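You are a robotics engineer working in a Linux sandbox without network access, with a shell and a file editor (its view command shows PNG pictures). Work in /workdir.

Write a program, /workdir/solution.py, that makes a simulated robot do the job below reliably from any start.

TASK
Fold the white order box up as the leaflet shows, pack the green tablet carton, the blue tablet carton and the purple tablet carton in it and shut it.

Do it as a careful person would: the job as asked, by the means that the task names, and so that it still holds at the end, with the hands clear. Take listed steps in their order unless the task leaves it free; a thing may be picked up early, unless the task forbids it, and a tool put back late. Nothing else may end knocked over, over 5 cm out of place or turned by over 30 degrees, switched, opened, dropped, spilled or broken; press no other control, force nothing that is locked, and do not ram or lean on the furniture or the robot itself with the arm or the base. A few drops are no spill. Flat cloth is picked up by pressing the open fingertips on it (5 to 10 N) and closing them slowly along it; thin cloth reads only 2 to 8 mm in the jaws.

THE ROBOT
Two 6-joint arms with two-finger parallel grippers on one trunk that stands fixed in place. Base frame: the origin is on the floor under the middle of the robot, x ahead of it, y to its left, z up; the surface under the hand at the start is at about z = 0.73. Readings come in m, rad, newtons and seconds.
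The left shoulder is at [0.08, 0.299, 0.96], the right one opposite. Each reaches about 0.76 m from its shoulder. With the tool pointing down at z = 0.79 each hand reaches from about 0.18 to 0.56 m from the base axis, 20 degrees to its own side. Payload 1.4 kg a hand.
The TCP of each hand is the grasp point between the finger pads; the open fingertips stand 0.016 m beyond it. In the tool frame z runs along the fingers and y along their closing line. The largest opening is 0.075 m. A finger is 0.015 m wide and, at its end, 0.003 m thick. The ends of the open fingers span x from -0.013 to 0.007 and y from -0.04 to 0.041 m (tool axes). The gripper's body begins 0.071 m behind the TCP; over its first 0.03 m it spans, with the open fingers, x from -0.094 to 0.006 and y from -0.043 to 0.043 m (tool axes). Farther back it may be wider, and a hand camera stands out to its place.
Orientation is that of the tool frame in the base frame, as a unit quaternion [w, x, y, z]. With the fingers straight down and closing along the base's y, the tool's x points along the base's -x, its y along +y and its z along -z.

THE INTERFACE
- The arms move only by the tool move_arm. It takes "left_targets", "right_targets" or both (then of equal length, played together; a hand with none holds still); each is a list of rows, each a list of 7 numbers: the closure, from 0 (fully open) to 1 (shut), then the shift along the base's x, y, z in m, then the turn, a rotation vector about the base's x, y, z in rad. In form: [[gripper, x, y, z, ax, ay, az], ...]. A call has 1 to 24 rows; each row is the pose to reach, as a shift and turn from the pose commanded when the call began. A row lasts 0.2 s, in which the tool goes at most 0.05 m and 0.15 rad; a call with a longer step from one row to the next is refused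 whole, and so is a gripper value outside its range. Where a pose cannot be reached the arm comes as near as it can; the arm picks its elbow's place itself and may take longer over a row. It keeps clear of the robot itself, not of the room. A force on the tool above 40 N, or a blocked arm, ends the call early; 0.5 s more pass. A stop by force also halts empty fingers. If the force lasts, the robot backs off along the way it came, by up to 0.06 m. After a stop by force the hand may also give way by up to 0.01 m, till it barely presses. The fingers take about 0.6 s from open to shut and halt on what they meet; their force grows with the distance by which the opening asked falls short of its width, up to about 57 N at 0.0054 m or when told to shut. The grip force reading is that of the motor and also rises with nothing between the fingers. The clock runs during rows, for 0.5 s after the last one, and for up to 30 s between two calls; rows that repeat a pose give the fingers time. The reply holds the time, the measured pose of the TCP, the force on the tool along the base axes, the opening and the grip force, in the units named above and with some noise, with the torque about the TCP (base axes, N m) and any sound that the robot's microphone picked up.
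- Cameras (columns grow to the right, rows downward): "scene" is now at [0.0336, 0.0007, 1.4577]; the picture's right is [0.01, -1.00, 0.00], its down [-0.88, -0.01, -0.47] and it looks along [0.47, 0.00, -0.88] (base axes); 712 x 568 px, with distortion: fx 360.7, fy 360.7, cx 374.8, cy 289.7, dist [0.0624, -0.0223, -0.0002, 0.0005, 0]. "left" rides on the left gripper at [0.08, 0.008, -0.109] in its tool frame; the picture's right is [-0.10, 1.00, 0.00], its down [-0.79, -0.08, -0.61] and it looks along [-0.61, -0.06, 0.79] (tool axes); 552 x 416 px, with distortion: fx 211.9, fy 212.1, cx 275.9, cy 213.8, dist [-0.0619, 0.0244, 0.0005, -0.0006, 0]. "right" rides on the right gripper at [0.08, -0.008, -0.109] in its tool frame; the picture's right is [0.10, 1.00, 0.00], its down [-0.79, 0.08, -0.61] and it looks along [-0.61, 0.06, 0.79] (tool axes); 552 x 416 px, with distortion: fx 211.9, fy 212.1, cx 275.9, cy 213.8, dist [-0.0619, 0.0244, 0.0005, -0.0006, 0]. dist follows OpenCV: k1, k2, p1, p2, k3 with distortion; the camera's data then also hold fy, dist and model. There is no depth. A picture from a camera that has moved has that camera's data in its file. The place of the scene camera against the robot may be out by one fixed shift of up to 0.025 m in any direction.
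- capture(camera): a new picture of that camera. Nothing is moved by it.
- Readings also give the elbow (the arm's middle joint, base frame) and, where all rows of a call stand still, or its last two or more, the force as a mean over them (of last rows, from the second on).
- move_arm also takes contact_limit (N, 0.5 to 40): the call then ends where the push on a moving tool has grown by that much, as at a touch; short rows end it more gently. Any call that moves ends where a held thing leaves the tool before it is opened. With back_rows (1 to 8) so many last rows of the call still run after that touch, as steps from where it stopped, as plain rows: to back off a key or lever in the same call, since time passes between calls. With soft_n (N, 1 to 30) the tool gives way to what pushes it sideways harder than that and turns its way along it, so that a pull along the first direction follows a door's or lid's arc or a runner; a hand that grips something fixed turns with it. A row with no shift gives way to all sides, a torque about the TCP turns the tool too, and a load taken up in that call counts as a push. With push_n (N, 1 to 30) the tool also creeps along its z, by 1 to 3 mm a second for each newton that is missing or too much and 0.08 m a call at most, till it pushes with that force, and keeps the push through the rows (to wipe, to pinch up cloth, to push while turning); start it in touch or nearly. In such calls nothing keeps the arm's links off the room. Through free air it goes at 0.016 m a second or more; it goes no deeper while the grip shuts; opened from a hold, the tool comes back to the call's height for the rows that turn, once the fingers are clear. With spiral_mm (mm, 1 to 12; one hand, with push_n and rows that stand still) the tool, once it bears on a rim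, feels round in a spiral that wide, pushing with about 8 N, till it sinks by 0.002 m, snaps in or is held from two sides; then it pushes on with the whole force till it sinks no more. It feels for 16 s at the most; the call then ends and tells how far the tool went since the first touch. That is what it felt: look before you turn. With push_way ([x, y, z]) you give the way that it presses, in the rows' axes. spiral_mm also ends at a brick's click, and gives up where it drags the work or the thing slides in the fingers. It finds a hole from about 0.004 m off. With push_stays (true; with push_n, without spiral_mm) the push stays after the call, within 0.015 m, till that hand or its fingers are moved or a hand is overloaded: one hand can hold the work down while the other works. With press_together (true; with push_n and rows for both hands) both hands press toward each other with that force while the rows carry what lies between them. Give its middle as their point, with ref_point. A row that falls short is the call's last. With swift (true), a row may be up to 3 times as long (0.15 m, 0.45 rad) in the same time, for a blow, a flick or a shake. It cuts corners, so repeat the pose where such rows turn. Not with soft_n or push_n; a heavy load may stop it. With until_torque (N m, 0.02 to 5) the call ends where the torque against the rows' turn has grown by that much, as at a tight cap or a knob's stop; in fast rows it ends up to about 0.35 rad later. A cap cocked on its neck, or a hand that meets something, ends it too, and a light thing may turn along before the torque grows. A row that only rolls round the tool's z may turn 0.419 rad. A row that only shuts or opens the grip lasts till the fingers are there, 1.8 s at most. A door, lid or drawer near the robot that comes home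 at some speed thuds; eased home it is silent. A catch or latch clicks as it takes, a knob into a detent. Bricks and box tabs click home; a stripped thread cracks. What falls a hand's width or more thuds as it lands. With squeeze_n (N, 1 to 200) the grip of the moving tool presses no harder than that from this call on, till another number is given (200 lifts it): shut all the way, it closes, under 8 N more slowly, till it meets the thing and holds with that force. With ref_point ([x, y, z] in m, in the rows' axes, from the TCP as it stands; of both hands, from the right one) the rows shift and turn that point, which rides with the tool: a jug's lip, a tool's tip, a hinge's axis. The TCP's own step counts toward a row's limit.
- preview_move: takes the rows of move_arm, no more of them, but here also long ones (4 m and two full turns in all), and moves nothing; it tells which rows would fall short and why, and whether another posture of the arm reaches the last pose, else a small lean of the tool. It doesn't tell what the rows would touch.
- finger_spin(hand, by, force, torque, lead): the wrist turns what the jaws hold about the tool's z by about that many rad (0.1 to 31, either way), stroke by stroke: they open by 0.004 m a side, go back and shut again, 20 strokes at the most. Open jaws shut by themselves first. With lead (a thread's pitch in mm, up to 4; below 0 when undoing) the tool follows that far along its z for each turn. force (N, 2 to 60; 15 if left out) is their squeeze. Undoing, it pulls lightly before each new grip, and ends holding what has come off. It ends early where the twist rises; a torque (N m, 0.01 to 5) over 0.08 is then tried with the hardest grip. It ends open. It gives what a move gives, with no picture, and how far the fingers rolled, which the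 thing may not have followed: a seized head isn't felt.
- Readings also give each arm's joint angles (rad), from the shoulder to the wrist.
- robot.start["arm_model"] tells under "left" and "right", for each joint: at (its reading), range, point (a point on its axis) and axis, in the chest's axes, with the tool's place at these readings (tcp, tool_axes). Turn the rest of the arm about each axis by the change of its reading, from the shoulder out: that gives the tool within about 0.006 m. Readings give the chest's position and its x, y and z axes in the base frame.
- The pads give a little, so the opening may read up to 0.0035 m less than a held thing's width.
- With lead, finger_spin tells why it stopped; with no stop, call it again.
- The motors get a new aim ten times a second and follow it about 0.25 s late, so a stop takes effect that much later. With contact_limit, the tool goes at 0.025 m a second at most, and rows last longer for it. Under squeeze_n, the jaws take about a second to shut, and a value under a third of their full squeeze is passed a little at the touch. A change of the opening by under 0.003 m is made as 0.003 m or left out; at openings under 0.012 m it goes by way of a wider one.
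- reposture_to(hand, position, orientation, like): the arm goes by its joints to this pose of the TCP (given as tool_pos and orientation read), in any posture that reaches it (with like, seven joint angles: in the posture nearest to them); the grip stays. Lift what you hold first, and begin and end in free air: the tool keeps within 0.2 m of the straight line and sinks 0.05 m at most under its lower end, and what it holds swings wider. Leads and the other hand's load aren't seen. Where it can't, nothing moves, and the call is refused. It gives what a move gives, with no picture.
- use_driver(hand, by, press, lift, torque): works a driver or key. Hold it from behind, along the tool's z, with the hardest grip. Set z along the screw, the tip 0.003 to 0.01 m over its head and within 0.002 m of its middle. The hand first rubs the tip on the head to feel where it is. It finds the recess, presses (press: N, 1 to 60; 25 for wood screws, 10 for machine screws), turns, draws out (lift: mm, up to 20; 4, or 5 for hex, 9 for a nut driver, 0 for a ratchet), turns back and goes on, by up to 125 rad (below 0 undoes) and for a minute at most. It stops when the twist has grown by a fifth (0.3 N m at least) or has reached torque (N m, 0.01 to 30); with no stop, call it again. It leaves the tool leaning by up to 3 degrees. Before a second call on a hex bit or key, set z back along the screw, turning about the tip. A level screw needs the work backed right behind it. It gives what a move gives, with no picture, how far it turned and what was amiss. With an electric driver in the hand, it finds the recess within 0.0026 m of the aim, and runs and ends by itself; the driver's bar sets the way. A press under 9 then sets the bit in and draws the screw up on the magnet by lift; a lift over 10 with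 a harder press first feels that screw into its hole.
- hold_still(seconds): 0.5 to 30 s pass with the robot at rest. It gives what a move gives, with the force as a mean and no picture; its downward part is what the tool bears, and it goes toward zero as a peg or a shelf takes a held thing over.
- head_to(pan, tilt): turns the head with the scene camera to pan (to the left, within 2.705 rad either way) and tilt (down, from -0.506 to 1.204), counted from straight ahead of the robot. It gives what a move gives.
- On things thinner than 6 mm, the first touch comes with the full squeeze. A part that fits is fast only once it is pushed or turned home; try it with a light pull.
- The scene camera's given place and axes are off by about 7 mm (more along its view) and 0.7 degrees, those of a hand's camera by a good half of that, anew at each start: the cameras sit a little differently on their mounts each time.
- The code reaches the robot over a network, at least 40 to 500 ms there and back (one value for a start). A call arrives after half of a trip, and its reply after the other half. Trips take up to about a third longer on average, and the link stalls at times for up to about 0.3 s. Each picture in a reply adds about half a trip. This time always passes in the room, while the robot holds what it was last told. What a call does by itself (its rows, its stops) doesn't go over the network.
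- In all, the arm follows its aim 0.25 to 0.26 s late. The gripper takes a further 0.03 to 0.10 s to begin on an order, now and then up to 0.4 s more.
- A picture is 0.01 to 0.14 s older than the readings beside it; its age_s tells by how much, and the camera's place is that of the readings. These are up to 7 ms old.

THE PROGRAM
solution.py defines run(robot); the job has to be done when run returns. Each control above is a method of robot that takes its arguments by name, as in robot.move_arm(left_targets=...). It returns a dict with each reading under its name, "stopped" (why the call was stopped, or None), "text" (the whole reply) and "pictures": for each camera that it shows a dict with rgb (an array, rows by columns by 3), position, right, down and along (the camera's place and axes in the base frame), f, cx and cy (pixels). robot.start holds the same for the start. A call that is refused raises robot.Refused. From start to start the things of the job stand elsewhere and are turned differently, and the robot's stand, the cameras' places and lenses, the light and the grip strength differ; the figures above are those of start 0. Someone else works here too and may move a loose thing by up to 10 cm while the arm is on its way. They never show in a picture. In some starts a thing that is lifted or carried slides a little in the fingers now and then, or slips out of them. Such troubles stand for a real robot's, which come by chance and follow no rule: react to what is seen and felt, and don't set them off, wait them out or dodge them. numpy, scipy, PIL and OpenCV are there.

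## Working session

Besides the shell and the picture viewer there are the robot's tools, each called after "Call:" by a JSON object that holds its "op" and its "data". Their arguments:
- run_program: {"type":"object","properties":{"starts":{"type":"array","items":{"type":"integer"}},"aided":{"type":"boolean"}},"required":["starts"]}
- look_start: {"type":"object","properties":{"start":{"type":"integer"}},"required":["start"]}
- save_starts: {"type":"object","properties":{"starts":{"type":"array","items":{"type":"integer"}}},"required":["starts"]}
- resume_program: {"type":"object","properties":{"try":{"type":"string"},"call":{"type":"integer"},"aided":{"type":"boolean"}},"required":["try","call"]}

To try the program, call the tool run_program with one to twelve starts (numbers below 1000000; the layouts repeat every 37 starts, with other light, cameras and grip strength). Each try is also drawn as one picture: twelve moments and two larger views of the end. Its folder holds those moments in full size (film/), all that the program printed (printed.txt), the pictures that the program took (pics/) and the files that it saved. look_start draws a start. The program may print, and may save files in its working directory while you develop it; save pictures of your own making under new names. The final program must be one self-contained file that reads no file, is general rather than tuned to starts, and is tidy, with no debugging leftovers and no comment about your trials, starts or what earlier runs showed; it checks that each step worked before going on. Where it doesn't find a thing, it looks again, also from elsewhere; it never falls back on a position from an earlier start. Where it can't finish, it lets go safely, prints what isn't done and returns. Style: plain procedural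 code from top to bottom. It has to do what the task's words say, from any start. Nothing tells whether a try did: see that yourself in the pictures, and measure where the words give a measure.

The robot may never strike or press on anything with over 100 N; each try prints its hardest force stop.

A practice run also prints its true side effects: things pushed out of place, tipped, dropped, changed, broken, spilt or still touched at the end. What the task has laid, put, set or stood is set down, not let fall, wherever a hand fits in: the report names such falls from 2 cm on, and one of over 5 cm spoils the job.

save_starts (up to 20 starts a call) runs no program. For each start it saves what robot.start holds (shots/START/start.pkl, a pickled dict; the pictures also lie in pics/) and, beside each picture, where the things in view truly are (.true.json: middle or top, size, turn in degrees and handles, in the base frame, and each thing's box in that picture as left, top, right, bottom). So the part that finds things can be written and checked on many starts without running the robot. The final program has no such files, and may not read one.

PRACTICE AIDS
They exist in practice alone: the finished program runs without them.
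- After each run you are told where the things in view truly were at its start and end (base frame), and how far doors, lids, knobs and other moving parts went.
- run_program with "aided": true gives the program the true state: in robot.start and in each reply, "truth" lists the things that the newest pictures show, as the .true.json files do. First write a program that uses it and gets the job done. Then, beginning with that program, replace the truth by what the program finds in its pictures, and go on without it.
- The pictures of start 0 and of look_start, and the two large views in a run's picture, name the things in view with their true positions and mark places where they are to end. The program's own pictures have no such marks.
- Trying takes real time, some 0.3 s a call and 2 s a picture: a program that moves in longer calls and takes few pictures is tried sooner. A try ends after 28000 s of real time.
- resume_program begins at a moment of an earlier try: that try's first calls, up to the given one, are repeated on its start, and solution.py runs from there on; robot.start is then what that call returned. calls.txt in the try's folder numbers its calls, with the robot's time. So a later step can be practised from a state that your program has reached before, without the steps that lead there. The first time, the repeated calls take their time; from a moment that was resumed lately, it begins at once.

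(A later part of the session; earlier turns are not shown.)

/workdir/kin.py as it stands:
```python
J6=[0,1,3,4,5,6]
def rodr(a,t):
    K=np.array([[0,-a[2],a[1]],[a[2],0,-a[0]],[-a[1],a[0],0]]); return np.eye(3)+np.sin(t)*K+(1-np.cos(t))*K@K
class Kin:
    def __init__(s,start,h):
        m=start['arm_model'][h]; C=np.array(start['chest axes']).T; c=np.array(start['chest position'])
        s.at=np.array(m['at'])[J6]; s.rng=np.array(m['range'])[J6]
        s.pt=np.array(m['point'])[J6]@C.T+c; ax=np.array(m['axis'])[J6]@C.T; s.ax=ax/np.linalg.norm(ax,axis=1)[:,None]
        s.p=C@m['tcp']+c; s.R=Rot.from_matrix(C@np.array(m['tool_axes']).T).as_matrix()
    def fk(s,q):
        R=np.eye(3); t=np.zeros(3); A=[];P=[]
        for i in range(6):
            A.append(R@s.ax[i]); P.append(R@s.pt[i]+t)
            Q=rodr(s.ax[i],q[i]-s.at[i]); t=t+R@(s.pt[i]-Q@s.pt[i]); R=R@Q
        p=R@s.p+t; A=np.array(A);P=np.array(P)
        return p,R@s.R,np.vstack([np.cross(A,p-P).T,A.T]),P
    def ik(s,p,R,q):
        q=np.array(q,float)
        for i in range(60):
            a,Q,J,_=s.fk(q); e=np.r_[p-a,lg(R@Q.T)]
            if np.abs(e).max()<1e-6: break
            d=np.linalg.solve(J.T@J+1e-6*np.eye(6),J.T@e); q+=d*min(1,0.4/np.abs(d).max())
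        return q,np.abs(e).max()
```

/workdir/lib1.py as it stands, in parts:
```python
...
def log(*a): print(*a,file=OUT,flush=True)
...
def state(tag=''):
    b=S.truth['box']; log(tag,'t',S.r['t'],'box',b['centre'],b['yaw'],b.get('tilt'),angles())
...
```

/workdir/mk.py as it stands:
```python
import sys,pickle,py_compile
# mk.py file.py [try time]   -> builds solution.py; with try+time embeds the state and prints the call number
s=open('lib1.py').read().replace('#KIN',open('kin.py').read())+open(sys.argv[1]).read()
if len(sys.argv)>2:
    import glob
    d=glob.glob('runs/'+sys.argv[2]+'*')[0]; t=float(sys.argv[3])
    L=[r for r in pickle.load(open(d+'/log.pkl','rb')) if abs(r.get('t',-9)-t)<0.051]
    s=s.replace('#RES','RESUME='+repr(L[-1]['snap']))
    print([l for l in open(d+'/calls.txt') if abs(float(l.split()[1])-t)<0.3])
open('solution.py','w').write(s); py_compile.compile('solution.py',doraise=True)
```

Call:
{"op": "run_program", "data": {"starts": [4,6,25], "aided": true}}

```text
start 4: the program ran to its end; ended at 56 s after 51 calls; force stops 0; side effects: none; picture: runs/013_start4/film.png
truly, at the start (base frame, m): white order box middle [0.359, 0.01, 0.731], turned -93.0 degrees; green tablet carton middle [0.303, 0.261, 0.738], turned -142.0 degrees; white order box inside top [0.361, 0.01, 0.733], turned -93.0 degrees; blue tablet carton middle [0.516, 0.186, 0.738], turned -15.0 degrees; purple tablet carton middle [0.472, -0.189, 0.738], turned 132.0 degrees; white order box right front ear middle [0.275, -0.093, 0.731], turned to -0.0 degrees (shut 90.0, open 0.0); white order box right side middle [0.354, -0.097, 0.731], turned to 0.0 degrees (shut 90.0, open 0.0); white order box right back ear middle [0.43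, -0.1, 0.731], turned to 0.0 degrees (shut 90.0, open 0.0); white order box front wall middle [0.282, 0.014, 0.731], turned to -0.0 degrees (shut 90.0, open 0.0); white order box wall top middle [0.258, 0.015, 0.731], turned to -0.0 degrees (shut 90.0, open 0.0); white order box inner wall middle [0.234, 0.016, 0.731], turned to 0.0 degrees (shut 90.0, open 0.0); white order box back wall middle [0.436, 0.006, 0.731], turned to -0.0 degrees (shut 90.0, open 0.0); white order box left front ear middle [0.286, 0.121, 0.731], turned to -0.0 degrees (shut 90.0, open 0.0); white order box left side middle [0.364, 0.117, 0.731], turned to 0.0 degrees (shut 90.0, open 0.0); white order box right lid wing middle [0.506, -0.094, 0.731], turned to 0.0 degrees (shut 90.0, open 0.0); white order box lid middle [0.508, 0.003, 0.731], turned to -0.0 degrees (shut 90.0, open 0.0)
truly, at the end (base frame, m): white order box middle [0.359, 0.01, 0.731], turned -93.0 degrees; green tablet carton middle [0.303, 0.261, 0.738], turned -142.0 degrees; white order box inside top [0.361, 0.01, 0.733], turned -93.0 degrees; blue tablet carton middle [0.516, 0.186, 0.738], turned -15.0 degrees; purple tablet carton middle [0.472, -0.189, 0.738], turned 132.0 degrees; white order box back wall middle [0.436, 0.006, 0.732], turned to 0.1 degrees (shut 90.0, open 0.0); white order box left side middle [0.365, 0.117, 0.732], turned to 1.7 degrees (shut 90.0, open 0.0); white order box front wall middle [0.282, 0.014, 0.732], turned to 0.0 degrees (shut 90.0, open 0.0); white order box right side middle [0.354, -0.097, 0.732], turned to 1.4 degrees (shut 90.0, open 0.0); white order box left back ear middle [0.441, 0.113, 0.732], turned to 0.1 degrees (shut 90.0, open 0.0); white order box wall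 top middle [0.258, 0.016, 0.732], turned to -0.0 degrees (shut 90.0, open 0.0); white order box left front ear middle [0.286, 0.121, 0.732], turned to 0.0 degrees (shut 90.0, open 0.0); white order box right back ear middle [0.43, -0.1, 0.732], turned to 0.1 degrees (shut 90.0, open 0.0); white order box right front ear middle [0.275, -0.092, 0.732], turned to 0.1 degrees (shut 90.0, open 0.0); white order box inner wall middle [0.235, 0.017, 0.732], turned to -0.0 degrees (shut 90.0, open 0.0); white order box lid middle [0.508, 0.003, 0.732], turned to -0.0 degrees (shut 90.0, open 0.0)
truly, parts that move: white order box right front ear turns from 90 (shut) to 0 (open) degrees: -0 at the start, -0 to 0.1 on the way, 0.1 at the end; white order box right side turns from 90 (shut) to 0 (open) degrees: 0 at the start, 0 to 16.2 on the way, 1.4 at the end; white order box right back ear turns from 90 (shut) to 0 (open) degrees: 0 at the start, 0 to 0.1 on the way, 0.1 at the end; white order box front wall turns from 90 (shut) to 0 (open) degrees: -0 at the start, -0 to -0 on the way, 0 at the end; white order box wall top turns from 90 (shut) to 0 (open) degrees: -0 at the start, -0 to -0 on the way, -0 at the end; white order box inner wall turns from 90 (shut) to 0 (open) degrees: 0 at the start, 0 to 0 on the way, -0 at the end; white order box back wall turns from 90 (shut) to 0 (open) degrees: -0 at the start, -0 to 0.1 on the way, 0.1 at the end; white order box left front ear turns from 90 (shut) to 0 (open) degrees: -0 at the start, -0 to -0 on the way, 0 at the end

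start 6: the program crashed; ended at 45 s after 29 calls; force stops 1, the hardest at 40 N; side effects: none; picture: runs/013_start6/film.png
truly, at the start (base frame, m): white order box middle [0.363, 0.019, 0.731], turned -96.0 degrees; green tablet carton middle [0.338, 0.226, 0.738], turned 70.0 degrees; white order box inside top [0.364, 0.019, 0.733], turned -96.0 degrees; blue tablet carton middle [0.451, 0.222, 0.738], turned -106.0 degrees; purple tablet carton middle [0.403, -0.184, 0.738], turned 39.0 degrees; white order box right side middle [0.352, -0.088, 0.731], turned to 0.0 degrees (shut 90.0, open 0.0); white order box right front ear middle [0.274, -0.08, 0.731], turned to -0.0 degrees (shut 90.0, open 0.0); white order box right back ear middle [0.429, -0.095, 0.731], turned to 0.0 degrees (shut 90.0, open 0.0); white order box front wall middle [0.286, 0.026, 0.731], turned to -0.0 degrees (shut 90.0, open 0.0); white order box left front ear middle [0.295, 0.133, 0.731], turned to -0.0 degrees (shut 90.0, open 0.0); white order box wall top middle [0.262, 0.029, 0.731], turned to -0.0 degrees (shut 90.0, open 0.0); white order box inner wall middle [0.239, 0.031, 0.731], turned to 0.0 degrees (shut 90.0, open 0.0); white order box left side middle [0.373, 0.125, 0.731], turned to 0.0 degrees (shut 90.0, open 0.0); white order box back wall middle [0.44, 0.011, 0.731], turned to -0.0 degrees (shut 90.0, open 0.0); white order box right lid wing middle [0.504, -0.092, 0.731], turned to 0.0 degrees (shut 90.0, open 0.0); grooved post middle [0.393, -0.374, 0.794], turned -90.0 degrees
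truly, at the end (base frame, m): white order box middle [0.367, 0.033, 0.732], turned -96.0 degrees; green tablet carton middle [0.338, 0.226, 0.738], turned 70.0 degrees; white order box inside top [0.368, 0.033, 0.733], turned -96.0 degrees; blue tablet carton middle [0.451, 0.222, 0.738], turned -106.0 degrees; purple tablet carton middle [0.403, -0.184, 0.738], turned 39.0 degrees; white order box right front ear middle [0.277, -0.065, 0.732], turned to 0.2 degrees (shut 90.0, open 0.0); white order box right side middle [0.355, -0.073, 0.732], turned to 1.2 degrees (shut 90.0, open 0.0); white order box left front ear middle [0.3, 0.148, 0.732], turned to 0.3 degrees (shut 90.0, open 0.0); white order box left side middle [0.378, 0.14, 0.732], turned to 0.1 degrees (shut 90.0, open 0.0); grooved post middle [0.393, -0.374, 0.794], turned -90.0 degrees; white order box right back ear middle [0.431, -0.081, 0.732], turned to 0.1 degrees (shut 90.0, open 0.0); white order box left back ear middle [0.454, 0.131, 0.732], turned to 0.6 degrees (shut 90.0, open 0.0); white order box front wall middle [0.29, 0.041, 0.732], turned to 0.3 degrees (shut 90.0, open 0.0); grooved post middle [0.393, -0.43, 0.794], turned -90.0 degrees; white order box wall top middle [0.266, 0.044, 0.732], turned to -0.0 degrees (shut 90.0, open 0.0); white order box inner wall middle [0.243, 0.047, 0.732], turned to -0.0 degrees (shut 90.0, open 0.0)
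truly, parts that move: white order box right side turns from 90 (shut) to 0 (open) degrees: 0 at the start, 0 to 1.2 on the way, 1.2 at the end; white order box right front ear turns from 90 (shut) to 0 (open) degrees: -0 at the start, -0 to 0.2 on the way, 0.2 at the end; white order box right back ear turns from 90 (shut) to 0 (open) degrees: 0 at the start, 0 to 0.1 on the way, 0.1 at the end; white order box front wall turns from 90 (shut) to 0 (open) degrees: -0 at the start, -0 to 0.3 on the way, 0.3 at the end; white order box left front ear turns from 90 (shut) to 0 (open) degrees: -0 at the start, -0 to 0.3 on the way, 0.3 at the end; white order box wall top turns from 90 (shut) to 0 (open) degrees: -0 at the start, -0 to -0 on the way, -0 at the end; white order box inner wall turns from 90 (shut) to 0 (open) degrees: 0 at the start, 0 to 0 on the way, -0 at the end; white order box left side turns from 90 (shut) to 0 (open) degrees: 0 at the start, 0 to 0.1 on the way, 0.1 at the end
Traceback (most recent call last):
  File "solution.py", line 127, in run
    try: main()
         ~~~~^^
  File "solution.py", line 167, in main
    trial(1,*C[0]); go('left',[0.3,0.25,0.85],DOWN,free=True); go('right',[0.3,-0.2,0.85],DOWN,free=True); trial(-1,*C[1])
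                                                                                                           ~~~~~^^^^^^^^^^
  File "solution.py", line 150, in trial
    go(h,B(sg*200,y,120),DOWN,F=[0,0,0],free=True)
    ~~^^^^^^^^^^^^^^^^^^^^^^^^^^^^^^^^^^^^^^^^^^^^
  File "solution.py", line 98, in go
    def go(h,p=None,R=None,g=None,F=None,**kw): return path(**{h:[(None if p is None else np.array(p,float),R,g,None if F is None else np.array(F,float))]},**kw)
                                                       ~~~~^^^^^^^^^^^^^^^^^^^^^^^^^^^^^^^^^^^^^^^^^^^^^^^^^^^^^^^^^^^^^^^^^^^^^^^^^^^^^^^^^^^^^^^^^^^^^^^^^^^^^^
  File "solution.py", line 82, in path
    r=S.robot.move_arm(**args,**kw); S.r=r
Refused: row 1 steps farther than a row can; nothing moved

start 25: the program crashed; ended at 18 s after 13 calls; force stops 0; side effects: order box is still touched; picture: runs/013_start25/film.png
truly, at the start (base frame, m): white order box middle [0.345, 0.02, 0.731], turned -93.0 degrees; green tablet carton middle [0.277, 0.215, 0.738], turned 51.0 degrees; white order box inside top [0.346, 0.02, 0.733], turned -93.0 degrees; blue tablet carton middle [0.603, 0.251, 0.738], turned -107.0 degrees; purple tablet carton middle [0.367, -0.24, 0.738], turned 57.0 degrees; white order box right side middle [0.34, -0.087, 0.731], turned to 0.0 degrees (shut 90.0, open 0.0); white order box left side middle [0.349, 0.127, 0.731], turned to 0.0 degrees (shut 90.0, open 0.0); white order box right front ear middle [0.261, -0.083, 0.731], turned to -0.0 degrees (shut 90.0, open 0.0); white order box left back ear middle [0.426, 0.123, 0.731], turned to 0.0 degrees (shut 90.0, open 0.0); white order box right back ear middle [0.416, -0.09, 0.731], turned to 0.0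 degrees (shut 90.0, open 0.0); white order box left front ear middle [0.271, 0.13, 0.731], turned to -0.0 degrees (shut 90.0, open 0.0); white order box front wall middle [0.267, 0.024, 0.731], turned to -0.0 degrees (shut 90.0, open 0.0); white order box wall top middle [0.243, 0.025, 0.731], turned to -0.0 degrees (shut 90.0, open 0.0); white order box back wall middle [0.422, 0.016, 0.731], turned to -0.0 degrees (shut 90.0, open 0.0); white order box inner wall middle [0.22, 0.026, 0.731], turned to 0.0 degrees (shut 90.0, open 0.0); white order box left lid wing middle [0.5, 0.11, 0.731], turned to 0.0 degrees (shut 90.0, open 0.0)
truly, at the end (base frame, m): white order box middle [0.345, 0.02, 0.731], turned -93.0 degrees; green tablet carton middle [0.277, 0.215, 0.738], turned 51.0 degrees; white order box inside top [0.347, 0.02, 0.733], turned -93.0 degrees; blue tablet carton middle [0.603, 0.251, 0.738], turned -107.0 degrees; purple tablet carton middle [0.367, -0.24, 0.738], turned 57.0 degrees; white order box right side middle [0.34, -0.087, 0.731], turned to 0.0 degrees (shut 90.0, open 0.0); white order box back wall middle [0.422, 0.016, 0.731], turned to 0.1 degrees (shut 90.0, open 0.0); white order box front wall middle [0.268, 0.023, 0.731], turned to 0.0 degrees (shut 90.0, open 0.0); white order box right back ear middle [0.416, -0.091, 0.731], turned to 0.1 degrees (shut 90.0, open 0.0); white order box left side middle [0.35, 0.127, 0.731], turned to 0.1 degrees (shut 90.0, open 0.0); white order box right front ear middle [0.261, -0.084, 0.732], turned to -0.0 degrees (shut 90.0, open 0.0); white order box wall top middle [0.244, 0.024, 0.732], turned to -0.0 degrees (shut 90.0, open 0.0); white order box left back ear middle [0.426,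 0.123, 0.731], turned to 0.1 degrees (shut 90.0, open 0.0); white order box left front ear middle [0.271, 0.13, 0.732], turned to 0.0 degrees (shut 90.0, open 0.0); white order box inner wall middle [0.22, 0.025, 0.732], turned to -0.0 degrees (shut 90.0, open 0.0); white order box lid middle [0.494, 0.013, 0.732], turned to -0.0 degrees (shut 90.0, open 0.0)
truly, parts that move: white order box right side turns from 90 (shut) to 0 (open) degrees: 0 at the start, 0 to 0 on the way, 0 at the end; white order box left side turns from 90 (shut) to 0 (open) degrees: 0 at the start, 0 to 0.1 on the way, 0.1 at the end; white order box right front ear turns from 90 (shut) to 0 (open) degrees: -0 at the start, -0 to -0 on the way, -0 at the end; white order box left back ear turns from 90 (shut) to 0 (open) degrees: 0 at the start, 0 to 0.1 on the way, 0.1 at the end; white order box right back ear turns from 90 (shut) to 0 (open) degrees: 0 at the start, 0 to 0.1 on the way, 0.1 at the end; white order box left front ear turns from 90 (shut) to 0 (open) degrees: -0 at the start, -0 to -0 on the way, 0 at the end; white order box front wall turns from 90 (shut) to 0 (open) degrees: -0 at the start, -0 to -0 on the way, 0 at the end; white order box wall top turns from 90 (shut) to 0 (open) degrees: -0 at the start, -0 to -0 on the way, -0 at the end
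Traceback (most recent call last):
  File "solution.py", line 127, in run
    try: main()
         ~~~~^^
  File "solution.py", line 167, in main
    trial(1,*C[0]); go('left',[0.3,0.25,0.85],DOWN,free=True); go('right',[0.3,-0.2,0.85],DOWN,free=True); trial(-1,*C[1])
    ~~~~~^^^^^^^^^
  File "solution.py", line 159, in trial
    go(h,P(L-7,-1),F=Fv(-N,-3),step=0.008); go(h,F=Fv(-N,-dn)); r0=abs(sh(h,'in')[0])-hinge; cap(h)
    ~~^^^^^^^^^^^^^^^^^^^^^^^^^^^^^^^^^^^^
  File "solution.py", line 98, in go
    def go(h,p=None,R=None,g=None,F=None,**kw): return path(**{h:[(None if p is None else np.array(p,float),R,g,None if F is None else np.array(F,float))]},**kw)
                                                       ~~~~^^^^^^^^^^^^^^^^^^^^^^^^^^^^^^^^^^^^^^^^^^^^^^^^^^^^^^^^^^^^^^^^^^^^^^^^^^^^^^^^^^^^^^^^^^^^^^^^^^^^^^
  File "solution.py", line 77, in path
    if err>1e-4 or (q<K.rng[:,0]).any() or (q>K.rng[:,1]).any(): log('UNREACH',h,p,q.round(2),err); raise RuntimeError('unreachable')
                                                                                                    ^^^^^^^^^^^^^^^^^^^^^^^^^^^^^^^^^
RuntimeError: unreachable
```

```bash
cd /workdir; for d in $(ls -d runs/* | tail -3); do cat $d/log.txt; done
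```

```text
 t 2.3 box [0.345, 0.02, 0.731] -93.0 0 
hold t 12.7 box [0.345, 0.02, 0.731] -93.0 0 
== right side 4 edge 13 6
   STOP None ['right hand out of reach, approached as far as the arm can: row 1 (row 1: joint 6 at its end (1 is at the shoulder); short by 0.024 m and 0.017 rad)']
   STOP None ['right hand out of reach, approached as far as the arm can: row 1 (row 1: joint 6 at its end (1 is at the shoulder); short by 0.008 m and 0.017 rad)']
down 18.4 [137.7   0.5  25. ] F [1. 1. 0.]  [0.345, 0.02] -93.0
UNREACH right [ 0.3382 -0.116   0.7575] [0.44 0.5  2.22 0.4  1.51 2.07] 1.2409273497659967e-08
 t 2.0 box [0.359, 0.01, 0.731] -93.0 0 
hold t 12.1 box [0.359, 0.01, 0.731] -93.0 0 
== right side 12 pad 13 6
down 15.2 [133.4   0.7  -0.6] F [-1.  1.  6.]  [0.359, 0.01] -93.0
in 17.5 [124.8  -0.1   0.4] F [16. -2.  8.]  [0.359, 0.01] -93.0
up 18.5 [125.1   0.3   1.6] F [11.  1. -2.] Rs=1 [0.359, 0.01] -93.0
up 19.5 [124.8   0.4   7.3] F [13.  0. -2.] Rs=9 [0.359, 0.011] -93.0
up 20.6 [124.4   0.6  12.4] F [11. -0. -2.] Rs=16 [0.359, 0.011] -93.0
up 21.8 [70.4 15.8 37.6] F [-0. -0. -1.] Rs=1 [0.359, 0.011] -93.0
rest 22.8 [137.3   1.5  31.9] F [-1.  2. -1.] Rs=1 [0.359, 0.011] -93.0
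hold t 39.1 box [0.359, 0.011, 0.731] -93.0 0 Rs=1
== left side 22 pad 13 6
down 44.8 [-133.     1.4   -0.3] F [-1.  0.  5.] Rs=1 [0.359, 0.011] -93.0
in 46.9 [-122.2    4.     0.6] F [-14.  -2.   6.] Rs=1 [0.359, 0.01] -93.0
up 47.9 [-122.     4.5    5.4] F [-12.  -1.  -2.] Rs=1 Ls=6 [0.359, 0.01] -93.0
up 48.9 [-121.     4.6   10.2] F [-13.  -1.  -2.] Rs=1 Ls=12 [0.359, 0.01] -93.0
up 50.1 [-74.7  10.2  32.6] F [ 1. -0. -1.] Rs=1 Ls=2 [0.359, 0.01] -93.0
up 51.2 [-74.7   9.6  35.8] F [-0. -1. -1.] Rs=1 Ls=2 [0.359, 0.01] -93.0
rest 52.2 [-138.7   -2.    28.2] F [-0.  2. -1.] Rs=1 Ls=2 [0.359, 0.01] -93.0
 t 2.3 box [0.363, 0.019, 0.731] -96.0 0 
hold t 16.2 box [0.364, 0.018, 0.731] -96.0 0 
== right side 3 shut 13 6
down 22.9 [136.2  -2.4  -0.4] F [-0. -0.  7.]  [0.364, 0.018] -96.0
in 26.1 [114.3  -1.2   1.1] F [13. -1.  6.]  [0.364, 0.019] -95.0
   STOP stopped in row 3 (left hand): the force on the tool passed its limit at 40 N (the readings are from after the stop); the commanded pose is now the measured one ['stops so far: 1, the hardest at 40 N', 'stopped in row 3 (left hand): the force on the tool passed its limit at 40 N (the readings are from after the stop); the commanded pose is now the measured one']
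up 28.5 [120.3  -1.    3.4] F [-0.  1. -0.] Rs=1 Lbe=1 [0.366, 0.028] -95.0
   STOP None ['stops so far: 1, the hardest at 40 N']
up 30.3 [49.9 12.5 25.8] F [ 1.  0. -0.] Rs=1 Lbe=1 [0.367, 0.033] -96.0
   STOP None ['stops so far: 1, the hardest at 40 N']
up 32.1 [45.1 15.8 37.5] F [ 0.  0. -2.] Rs=1 Lbe=1 [0.367, 0.033] -96.0
   STOP None ['stops so far: 1, the hardest at 40 N']
up 33.8 [62.7  8.6 34.8] F [ 1. -0. -2.] Rs=1 Lbe=1 [0.367, 0.033] -96.0
   STOP None ['stops so far: 1, the hardest at 40 N']
rest 35.1 [136.5   3.1  27.5] F [-1.  2. -2.] Rs=1 Lbe=1 [0.367, 0.033] -96.0
   STOP None ['stops so far: 1, the hardest at 40 N']
   STOP None ['stops so far: 1, the hardest at 40 N']
   STOP None ['stops so far: 1, the hardest at 40 N']
   STOP None ['stops so far: 1, the hardest at 40 N']
   STOP None ['stops so far: 1, the hardest at 40 N']
```

```bash
cd /workdir
python3 -c "
import pickle
L=pickle.load(open('runs/013_start6/log.pkl','rb'))
for r in L:
    if 'left_tool_pos' in r and 10<r['t']<31: print(r['t'],r['left_tool_pos'],r['left_contact_force'],r['left_ft_torque'],r['left_joint angles'],r['right_contact_force'])
"; grep -n . runs/013_start6/calls.txt | sed -n 1,8p
```

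```text
10.5 [0.3653, 0.0316, 0.7556] [0.6, -0.3, 0.3] [-0.01, 0.07, -0.01] [0.459, 0.791, 0.0, 1.827, 0.279, 1.0, 0.421] [-0.3, -0.2, 1.0]
11.7 [0.3634, 0.0341, 0.7542] [-0.3, -1.2, 0.6] [0.0, -0.03, -0.04] [0.457, 0.791, 0.0, 1.834, 0.283, 1.002, 0.428] [-1.6, -1.2, 0.5]
12.9 [0.3643, 0.0332, 0.7559] [-3.2, -0.1, 1.6] [0.01, -0.02, 0.0] [0.459, 0.791, 0.0, 1.822, 0.295, 1.004, 0.419] [-1.4, -0.5, 0.1]
14.2 [0.3653, 0.0329, 0.7474] [-2.3, 3.0, 2.9] [0.04, 0.06, -0.03] [0.459, 0.817, 0.0, 1.817, 0.276, 1.004, 0.415] [-0.6, -1.5, 1.5]
16.2 [0.3667, 0.0331, 0.7429] [1.1, 0.4, 19.9] [-0.19, 0.15, 0.0] [0.461, 0.826, 0.0, 1.815, 0.264, 1.016, 0.41] [-1.2, -1.5, 1.2]
18.0 [0.3667, 0.0331, 0.7428] [0.1, -1.3, 20.1] [-0.07, 0.12, 0.01] [0.461, 0.826, 0.0, 1.815, 0.262, 1.016, 0.41] [-1.6, -2.1, -0.2]
19.2 [0.3667, 0.0331, 0.7428] [0.9, 0.3, 21.7] [-0.09, 0.14, 0.02] [0.461, 0.826, 0.0, 1.815, 0.262, 1.016, 0.41] [-0.4, -0.8, -0.1]
20.3 [0.3667, 0.0331, 0.7428] [-0.1, 0.1, 20.3] [-0.12, 0.09, 0.02] [0.461, 0.826, 0.0, 1.815, 0.262, 1.016, 0.41] [-1.5, -0.5, 0.2]
21.5 [0.3667, 0.0331, 0.7428] [0.5, 0.1, 21.6] [-0.09, 0.08, 0.05] [0.461, 0.827, 0.0, 1.815, 0.262, 1.016, 0.41] [-0.5, 0.3, 0.8]
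22.9 [0.3667, 0.0331, 0.7428] [0.7, 0.0, 20.0] [-0.12, 0.16, 0.03] [0.461, 0.827, 0.0, 1.815, 0.262, 1.016, 0.41] [-0.1, 0.3, 7.2]
24.9 [0.3668, 0.0343, 0.7427] [0.3, 1.7, 22.2] [-0.15, 0.17, -0.03] [0.459, 0.826, 0.0, 1.815, 0.265, 1.016, 0.408] [-3.9, -13.3, 3.1]
26.1 [0.3667, 0.0344, 0.7427] [-0.3, 2.5, 21.3] [-0.14, 0.09, -0.04] [0.459, 0.827, 0.0, 1.815, 0.265, 1.016, 0.408] [-2.6, -13.2, 6.3]
28.5 [0.3694, 0.0352, 0.7493] [0.2, -0.4, 0.7] [0.02, 0.03, 0.02] [0.449, 0.815, 0.0, 1.808, 0.284, 1.002, 0.407] [0.6, 0.0, -0.3]
30.3 [0.3701, 0.0347, 0.7494] [-0.6, -0.3, 0.5] [-0.03, 0.07, -0.03] [0.45, 0.815, 0.0, 1.808, 0.281, 1.004, 0.407] [0.2, -0.7, -0.1]
1:1 2.3 s move_arm
2:2 2.7 s capture
3:3 5.0 s move_arm
4:4 8.2 s move_arm
5:5 9.4 s move_arm
6:6 10.5 s move_arm
7:7 11.7 s move_arm
8:8 12.9 s move_arm
```

```bash
cd /workdir; ls; wc -l *.py
```

```text
__pycache__
an1.py
an2.py
e1.py
e2.py
e3.py
e4.py
e5.py
geo.py
kin.py
lib0.py
lib1.py
mk.py
mk.sh
ops.py
pics
runs
shots
solution.py
start0
top.py
x.py
   16 an1.py
   18 an2.py
   24 e1.py
   32 e2.py
   17 e3.py
    6 e4.py
    5 e5.py
   16 geo.py
   23 kin.py
   64 lib0.py
  105 lib1.py
   10 mk.py
   34 ops.py
  167 solution.py
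   20 top.py
   39 x.py
  596 total
```

```bash
cd /workdir; cat lib1.py; cat kin.py; cat ops.py; cat e3.py; cat mk.py
```

```text
import numpy as np, cv2, pickle, time
from scipy.spatial.transform import Rotation as Rot
np.set_printoptions(precision=4,suppress=True,linewidth=200)
LOG=[]; OUT=open('log.txt','w')
def log(*a): print(*a,file=OUT,flush=True)
class S: pass
SNAP=('cmd','aim','g','q','s','x','P','F','off','truth','model')
RESUME=None
#RES
HANDS=('left','right')
def pose(h,r=None):
    r=r or S.r;q=r[h+'_orientation']; return np.array(r[h+'_tool_pos']),Rot.from_quat([q[1],q[2],q[3],q[0]]).as_matrix()
def rv(v): return Rot.from_rotvec(v).as_matrix()
def lg(R): return Rot.from_matrix(R).as_rotvec()
DOWN=np.diag([-1.,1,-1])
KP=np.array([80,80,80,10,10,10.])
#KIN
def qmeas(h): return S.K[h].ik(*pose(h),np.array(S.r[h+'_joint angles'])[J6])[0]
def init(robot):
    S.robot=robot; S.r=robot.start; S.truth={}
    old=pickle.loads(RESUME) if RESUME else {}
    S.model=old.get('model') or {k:S.r[k] for k in('arm_model','chest axes','chest position')}
    S.K={h:Kin(S.model,h) for h in HANDS}
    S.cmd={h:pose(h) for h in HANDS}; S.aim=dict(S.cmd); S.g={h:float(np.clip(1-S.r[h+'_grip_width']/0.075,0,1)) for h in HANDS}
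    S.F={h:np.zeros(3) for h in HANDS}; S.off={h:TIP for h in HANDS}
    S.q={h:qmeas(h) for h in HANDS}; S.s={h:np.zeros(6) for h in HANDS}
    S.x={h:np.array([[0,d] for d in(.005,.02,.016,.018,.007,.014)]) for h in HANDS}
    S.P={h:np.array([np.diag([.004**2,.005**2])]*6) for h in HANDS}
    for k,v in old.items(): setattr(S,k,v)
    note(S.r,'start')
def note(r,what,**k):
    if 'left_tool_pos' in r: S.r=r
    for t in r.get('truth',[]) or []: S.truth[t['name'].replace('white order box','').strip() or 'box']=t
    LOG.append(dict(snap=pickle.dumps({k:getattr(S,k) for k in SNAP}),what=what,cmd=dict(S.cmd),aim=dict(S.aim),**k,**{k:v for k,v in r.items() if k not in('pictures',)}))
def save(): pickle.dump(LOG,open('log.pkl','wb'))
def path(left=None,right=None,step=0.03,astep=0.10,free=False,fresh=False,**kw):
    P={h:w for h,w in(('left',left),('right',right)) if w}
    rows={h:[] for h in P}; cur={h:(*S.aim[h],S.g[h],S.F[h]) for h in P}
    for i in range(len(next(iter(P.values())))):
        nx={h:tuple(cur[h][j] if j>=len(P[h][i]) or P[h][i][j] is None else P[h][i][j] for j in range(4)) for h in P}
        n=max(int(max(np.linalg.norm(nx[h][0]-cur[h][0])/step,np.linalg.norm(lg(nx[h][1]@cur[h][1].T))/astep,np.linalg.norm(nx[h][3]-cur[h][3])/4)-1e-9)+1 for h in P)
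        for h in P:
            w=lg(nx[h][1]@cur[h][1].T)
            for k in range(1,n+1): rows[h].append((cur[h][0]+(nx[h][0]-cur[h][0])*k/n,rv(w*k/n)@cur[h][1],nx[h][2],cur[h][3]+(nx[h][3]-cur[h][3])*k/n))
        cur=nx
    N=len(next(iter(rows.values())))
    for a in range(0,N,24):
        args={};last={};q0={h:qmeas(h) for h in P}
        for h in P:
            K=S.K[h];out=[]
            if fresh and a==0: S.q[h]=q0[h]
            for p,R,g,F in rows[h][a:a+24]:
                q,err=K.ik(p,R,S.q[h])
                if err>1e-4 or (q<K.rng[:,0]).any() or (q>K.rng[:,1]).any(): log('UNREACH',h,p,q.round(2),err); raise RuntimeError('unreachable')
                S.s[h]=np.clip(S.s[h]+(q-S.q[h])/0.001,-1,1); S.q[h]=q
                S.F[h]=F; qc=q+S.x[h][:,0]+S.x[h][:,1]*S.s[h]+K.fk(q)[2].T@np.r_[F,np.cross(R@S.off[h],F)]/KP; pc,Rc,_,_=K.fk(qc)
                out.append([float(g),*map(float,pc-S.cmd[h][0]),*map(float,lg(Rc@S.cmd[h][1].T))]); last[h]=(pc,Rc,qc,p,R,g)
            args[h+'_targets']=out
        r=S.robot.move_arm(**args,**kw); S.r=r
        for h in P:
            pc,Rc,qc,p,R,g=last[h]; S.g[h]=g; q=qmeas(h)
            if r['stopped'] or h+' hand out of reach' in r['text']: S.cmd[h]=pose(h); S.aim[h]=pose(h); S.q[h]=q; S.F[h]=np.zeros(3); S.P[h][:,0,0]+=.015**2; continue
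            S.cmd[h]=(pc,Rc); S.aim[h]=(p,R)
            if free:
                for j in range(6):
                    S.P[h][j]+=np.diag([.0015**2,.001**2])
                    if abs(S.s[h][j])>.99 and ((q[j]-q0[h][j])*S.s[h][j]>0.002 or (S.q[h][j]-q[j])*S.s[h][j]>0):
                        H=np.array([1,S.s[h][j]]); Pj=S.P[h][j]; k=Pj@H/(H@Pj@H+.002**2)
                        S.x[h][j]+=k*(qc[j]-q[j]-H@S.x[h][j]); S.P[h][j]=Pj-np.outer(k,H@Pj)
        note(r,('move',kw),args=args,free=free)
        extra=[l for l in r['text'].split('\n') if not l.startswith(('t:','left_','right_','chest','head','left joints','right joints'))]
        if r['stopped'] or extra: log('   STOP',r['stopped'],extra)
        if r['stopped'] or 'out of reach' in r['text']: break
    return r
def go(h,p=None,R=None,g=None,F=None,**kw): return path(**{h:[(None if p is None else np.array(p,float),R,g,None if F is None else np.array(F,float))]},**kw)
def rel(h,d,**kw): return go(h,S.aim[h][0]+d,**kw)
def settle(h,tol=0.0012,n=3):
    for i in range(n):
        if np.linalg.norm(pose(h)[0]-S.aim[h][0])<tol: break
        go(h,free=True,fresh=True)
def cap(c='scene'):
    r=S.robot.capture(camera=c); note(r,'cap'); return r['pictures'][c]
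def show(h,tag=''):
    p,R=pose(h); log(tag,h[0],'t',S.r['t'],'p',p,'aim-p',((S.aim[h][0]-p)*1000).round(1),'F',S.r[h+'_contact_force'],angles())
AB={'right side':'Rs','left side':'Ls','right front ear':'Rfe','left front ear':'Lfe','right back ear':'Rbe','left back ear':'Lbe','front wall':'fw','wall top':'wt','inner wall':'iw','back wall':'bw','lid':'lid','right lid wing':'Rw','left lid wing':'Lw','lid flap':'fl'}
def angles(): return ' '.join(f"{a}={S.truth[n]['now']:.0f}" for n,a in AB.items() if n in S.truth and abs(S.truth[n]['now'])>0.5)
def state(tag=''):
    b=S.truth['box']; log(tag,'t',S.r['t'],'box',b['centre'],b['yaw'],b.get('tilt'),angles())
def boxframe():
    b=S.truth['box']; a=np.radians(b['yaw']); return np.array([*b['centre'][:2],0.73]),rv([0,0,a])
def B(x,y,z):
    c,R=boxframe(); return c+R@np.array([x,y,z])/1000
def V(x,y,z): return boxframe()[1]@np.array([x,y,z])/1000
def tool(z,x):
    z=np.array(z,float); z/=np.linalg.norm(z); x=np.array(x,float); x-=z*(x@z); x/=np.linalg.norm(x)
    return np.stack([x,np.cross(z,x),z],1)
def TB(z,x): return boxframe()[1]@tool(z,x)
TIP=np.array([0,0,0.016])
def tcp(p,R,off=TIP): return p-R@off
def sind(a): return np.sin(np.radians(a))
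def cosd(a): return np.cos(np.radians(a))
def run(robot):
    init(robot)
    try: main()
    finally: save()
J6=[0,1,3,4,5,6]
def rodr(a,t):
    K=np.array([[0,-a[2],a[1]],[a[2],0,-a[0]],[-a[1],a[0],0]]); return np.eye(3)+np.sin(t)*K+(1-np.cos(t))*K@K
class Kin:
    def __init__(s,start,h):
        m=start['arm_model'][h]; C=np.array(start['chest axes']).T; c=np.array(start['chest position'])
        s.at=np.array(m['at'])[J6]; s.rng=np.array(m['range'])[J6]
        s.pt=np.array(m['point'])[J6]@C.T+c; ax=np.array(m['axis'])[J6]@C.T; s.ax=ax/np.linalg.norm(ax,axis=1)[:,None]
        s.p=C@m['tcp']+c; s.R=Rot.from_matrix(C@np.array(m['tool_axes']).T).as_matrix()
    def fk(s,q):
        R=np.eye(3); t=np.zeros(3); A=[];P=[]
        for i in range(6):
            A.append(R@s.ax[i]); P.append(R@s.pt[i]+t)
            Q=rodr(s.ax[i],q[i]-s.at[i]); t=t+R@(s.pt[i]-Q@s.pt[i]); R=R@Q
        p=R@s.p+t; A=np.array(A);P=np.array(P)
        return p,R@s.R,np.vstack([np.cross(A,p-P).T,A.T]),P
    def ik(s,p,R,q):
        q=np.array(q,float)
        for i in range(60):
            a,Q,J,_=s.fk(q); e=np.r_[p-a,lg(R@Q.T)]
            if np.abs(e).max()<1e-6: break
            d=np.linalg.solve(J.T@J+1e-6*np.eye(6),J.T@e); q+=d*min(1,0.4/np.abs(d).max())
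        return q,np.abs(e).max()
def hold(h,x,y,R,f=18):
    S.off[h]=TIP
    go(h,tcp(B(x,y,25),R),R,1,F=[0,0,0],free=True); go(h,tcp(B(x,y,12),R),free=True); settle(h)
    go(h,tcp(B(x,y,3),R),step=0.008); go(h,F=[0,0,-f]); state('hold')
def unhold(h,up=0.02):
    go(h,F=[0,0,0]); rel(h,[0,0,up])
def sh(h,t):
    p,Q=pose(h); c,Rb=boxframe(); x=(Rb.T@(p+Q@S.off[h]-c)*1000); log(t,S.r['t'],x.round(1),'F',(Rb.T@S.r[h+'_contact_force']).round(0),angles(),S.truth['box']['centre'][:2],S.truth['box']['yaw']); return x
def way(h,pts,R=None,**kw):
    R=S.aim[h][1] if R is None else R
    return path(**{h:[(tcp(B(*p),R,S.off[h]),R,None,np.zeros(3)) for p in pts]},**kw)
def pry(h,hinge,out,L,R,N=13,top=60):
    hinge=np.array([*hinge,0.]); out=np.array([*out,0.]); up=np.array([0,0,1.])
    o=-(boxframe()[1]@out)@R; S.off[h]=off=np.array([0,np.sign(o[1])*0.003,0.016])
    P=lambda r,z: tcp(B(*(hinge+out*r+up*z)),R,off); Fv=lambda r,z: V(*(out*r+up*z))*1000
    go(h,P(L+6,30),R,1,F=[0,0,0],free=True); go(h,P(L+6,8),free=True); settle(h)
    go(h,P(L+6,-1),F=[0,0,-2],step=0.005); sh(h,'down')
    go(h,P(L-7,-1),F=Fv(-N,-2),step=0.008); r0=(sh(h,'in')-hinge)@out
    path(**{h:[(P(r0-L+L*cosd(a*top/60),(L-3)*sind(a*top/60)*(1-a/300)),None,None,Fv(-N*k,2)) for a,k in[(0,1),(6,1),(14,1),(25,.8),(40,.5),(60,.3)]]},step=0.003); sh(h,'up')
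def trial(sg,beta,mode,N,dn,y=0,hinge=86.5,L=41):
    h,o=('right','left') if sg>0 else ('left','right'); name=h+(' side' if y==0 else ' lid wing')
    go(h,B(sg*200,y,120),DOWN,F=[0,0,0],free=True)
    hold(o,sg*-5,y,TB([sg*sind(35),0,-cosd(35)],[0,-1,0]),20)
    z=[-sg*sind(beta),0,-cosd(beta)]
    R=TB(z,[-sg,0,0] if mode=='edge' else [0,-1,0]); sy=np.sign((boxframe()[1].T@R)[0,1])*sg
    S.off[h]=off=np.array({'pad':[0,sy*.0375,.016],'shut':[0,-sy*.003,.016],'edge':[.006,0,.016]}[mode])
    P=lambda r,z: tcp(B(sg*(hinge+r),y,z),R,off); Fv=lambda r,z: V(sg*r,0,z)*1000
    log('==',name,beta,mode,N,dn)
    go(h,P(L+7,30),R,0 if mode=='pad' else 1,free=True); go(h,P(L+7,8),free=True); settle(h)
    go(h,P(L+7,-1),F=[0,0,-2],step=0.005); sh(h,'down')
    go(h,P(L-7,-1),F=Fv(-N,-3),step=0.008); go(h,F=Fv(-N,-dn)); r0=abs(sh(h,'in')[0])-hinge; cap(h)
    for a,k in[(5,1),(14,1),(25,.8),(40,.5)]:
        go(h,P(r0-L+L*cosd(a),(L-3)*sind(a)*(1-a/300)),F=Fv(-N*k,2),step=0.003); sh(h,'up')
    go(h,P(L+15,30),F=[0,0,0]); sh(h,'rest'); rel(h,[0,0,0.06]); unhold(o,0.08)
def main():
    path(left=[(np.array([0.3,0.3,0.92]),DOWN,1)],right=[(np.array([0.35,-0.3,0.92]),DOWN,1)],free=True); cap(); state()
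    hold('left',25,0,TB([sind(35),0,-cosd(35)],[0,-1,0]))
    h='right';R=TB([0,0,-1],[0,-1,0])
    pry(h,(86.5,0),(1,0),41,R)
    way(h,[(115,0,35),(135,0,25),(135,0,8)]); sh(h,'back')
    arc=lambda a,r=30:(86.5-6+r*cosd(a)+1.5*sind(a),0,r*sind(a)-1.5*cosd(a))
    way(h,[(120,0,8),(110,0,15),(100,0,23),(90,0,28),arc(90)],step=0.01); sh(h,'90')
    way(h,[(125,0,20)]); sh(h,'rest')
    unhold('left'); hold('left',-10,0,S.aim['left'][1])
    for a in(110,130,150,170):
        way(h,[(100,0,22),arc(90)]+[arc(b) for b in range(110,a+1,20)],step=0.01); sh(h,f'{a}')
        way(h,[arc(b) for b in range(a-20,89,-20)]+[(125,0,22)]); sh(h,'rest')
        if a==130:
            for i in range(3): note(S.robot.hold_still(seconds=3),'still'); sh(h,'wait')
    cap(h);cap('left');cap()
    for i in range(3): note(S.robot.hold_still(seconds=5),'still'); sh(h,'wait')
import sys,pickle,py_compile
# mk.py file.py [try time]   -> builds solution.py; with try+time embeds the state and prints the call number
s=open('lib1.py').read().replace('#KIN',open('kin.py').read())+open(sys.argv[1]).read()
if len(sys.argv)>2:
    import glob
    d=glob.glob('runs/'+sys.argv[2]+'*')[0]; t=float(sys.argv[3])
    L=[r for r in pickle.load(open(d+'/log.pkl','rb')) if abs(r.get('t',-9)-t)<0.051]
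    s=s.replace('#RES','RESUME='+repr(L[-1]['snap']))
    print([l for l in open(d+'/calls.txt') if abs(float(l.split()[1])-t)<0.3])
open('solution.py','w').write(s); py_compile.compile('solution.py',doraise=True)
```

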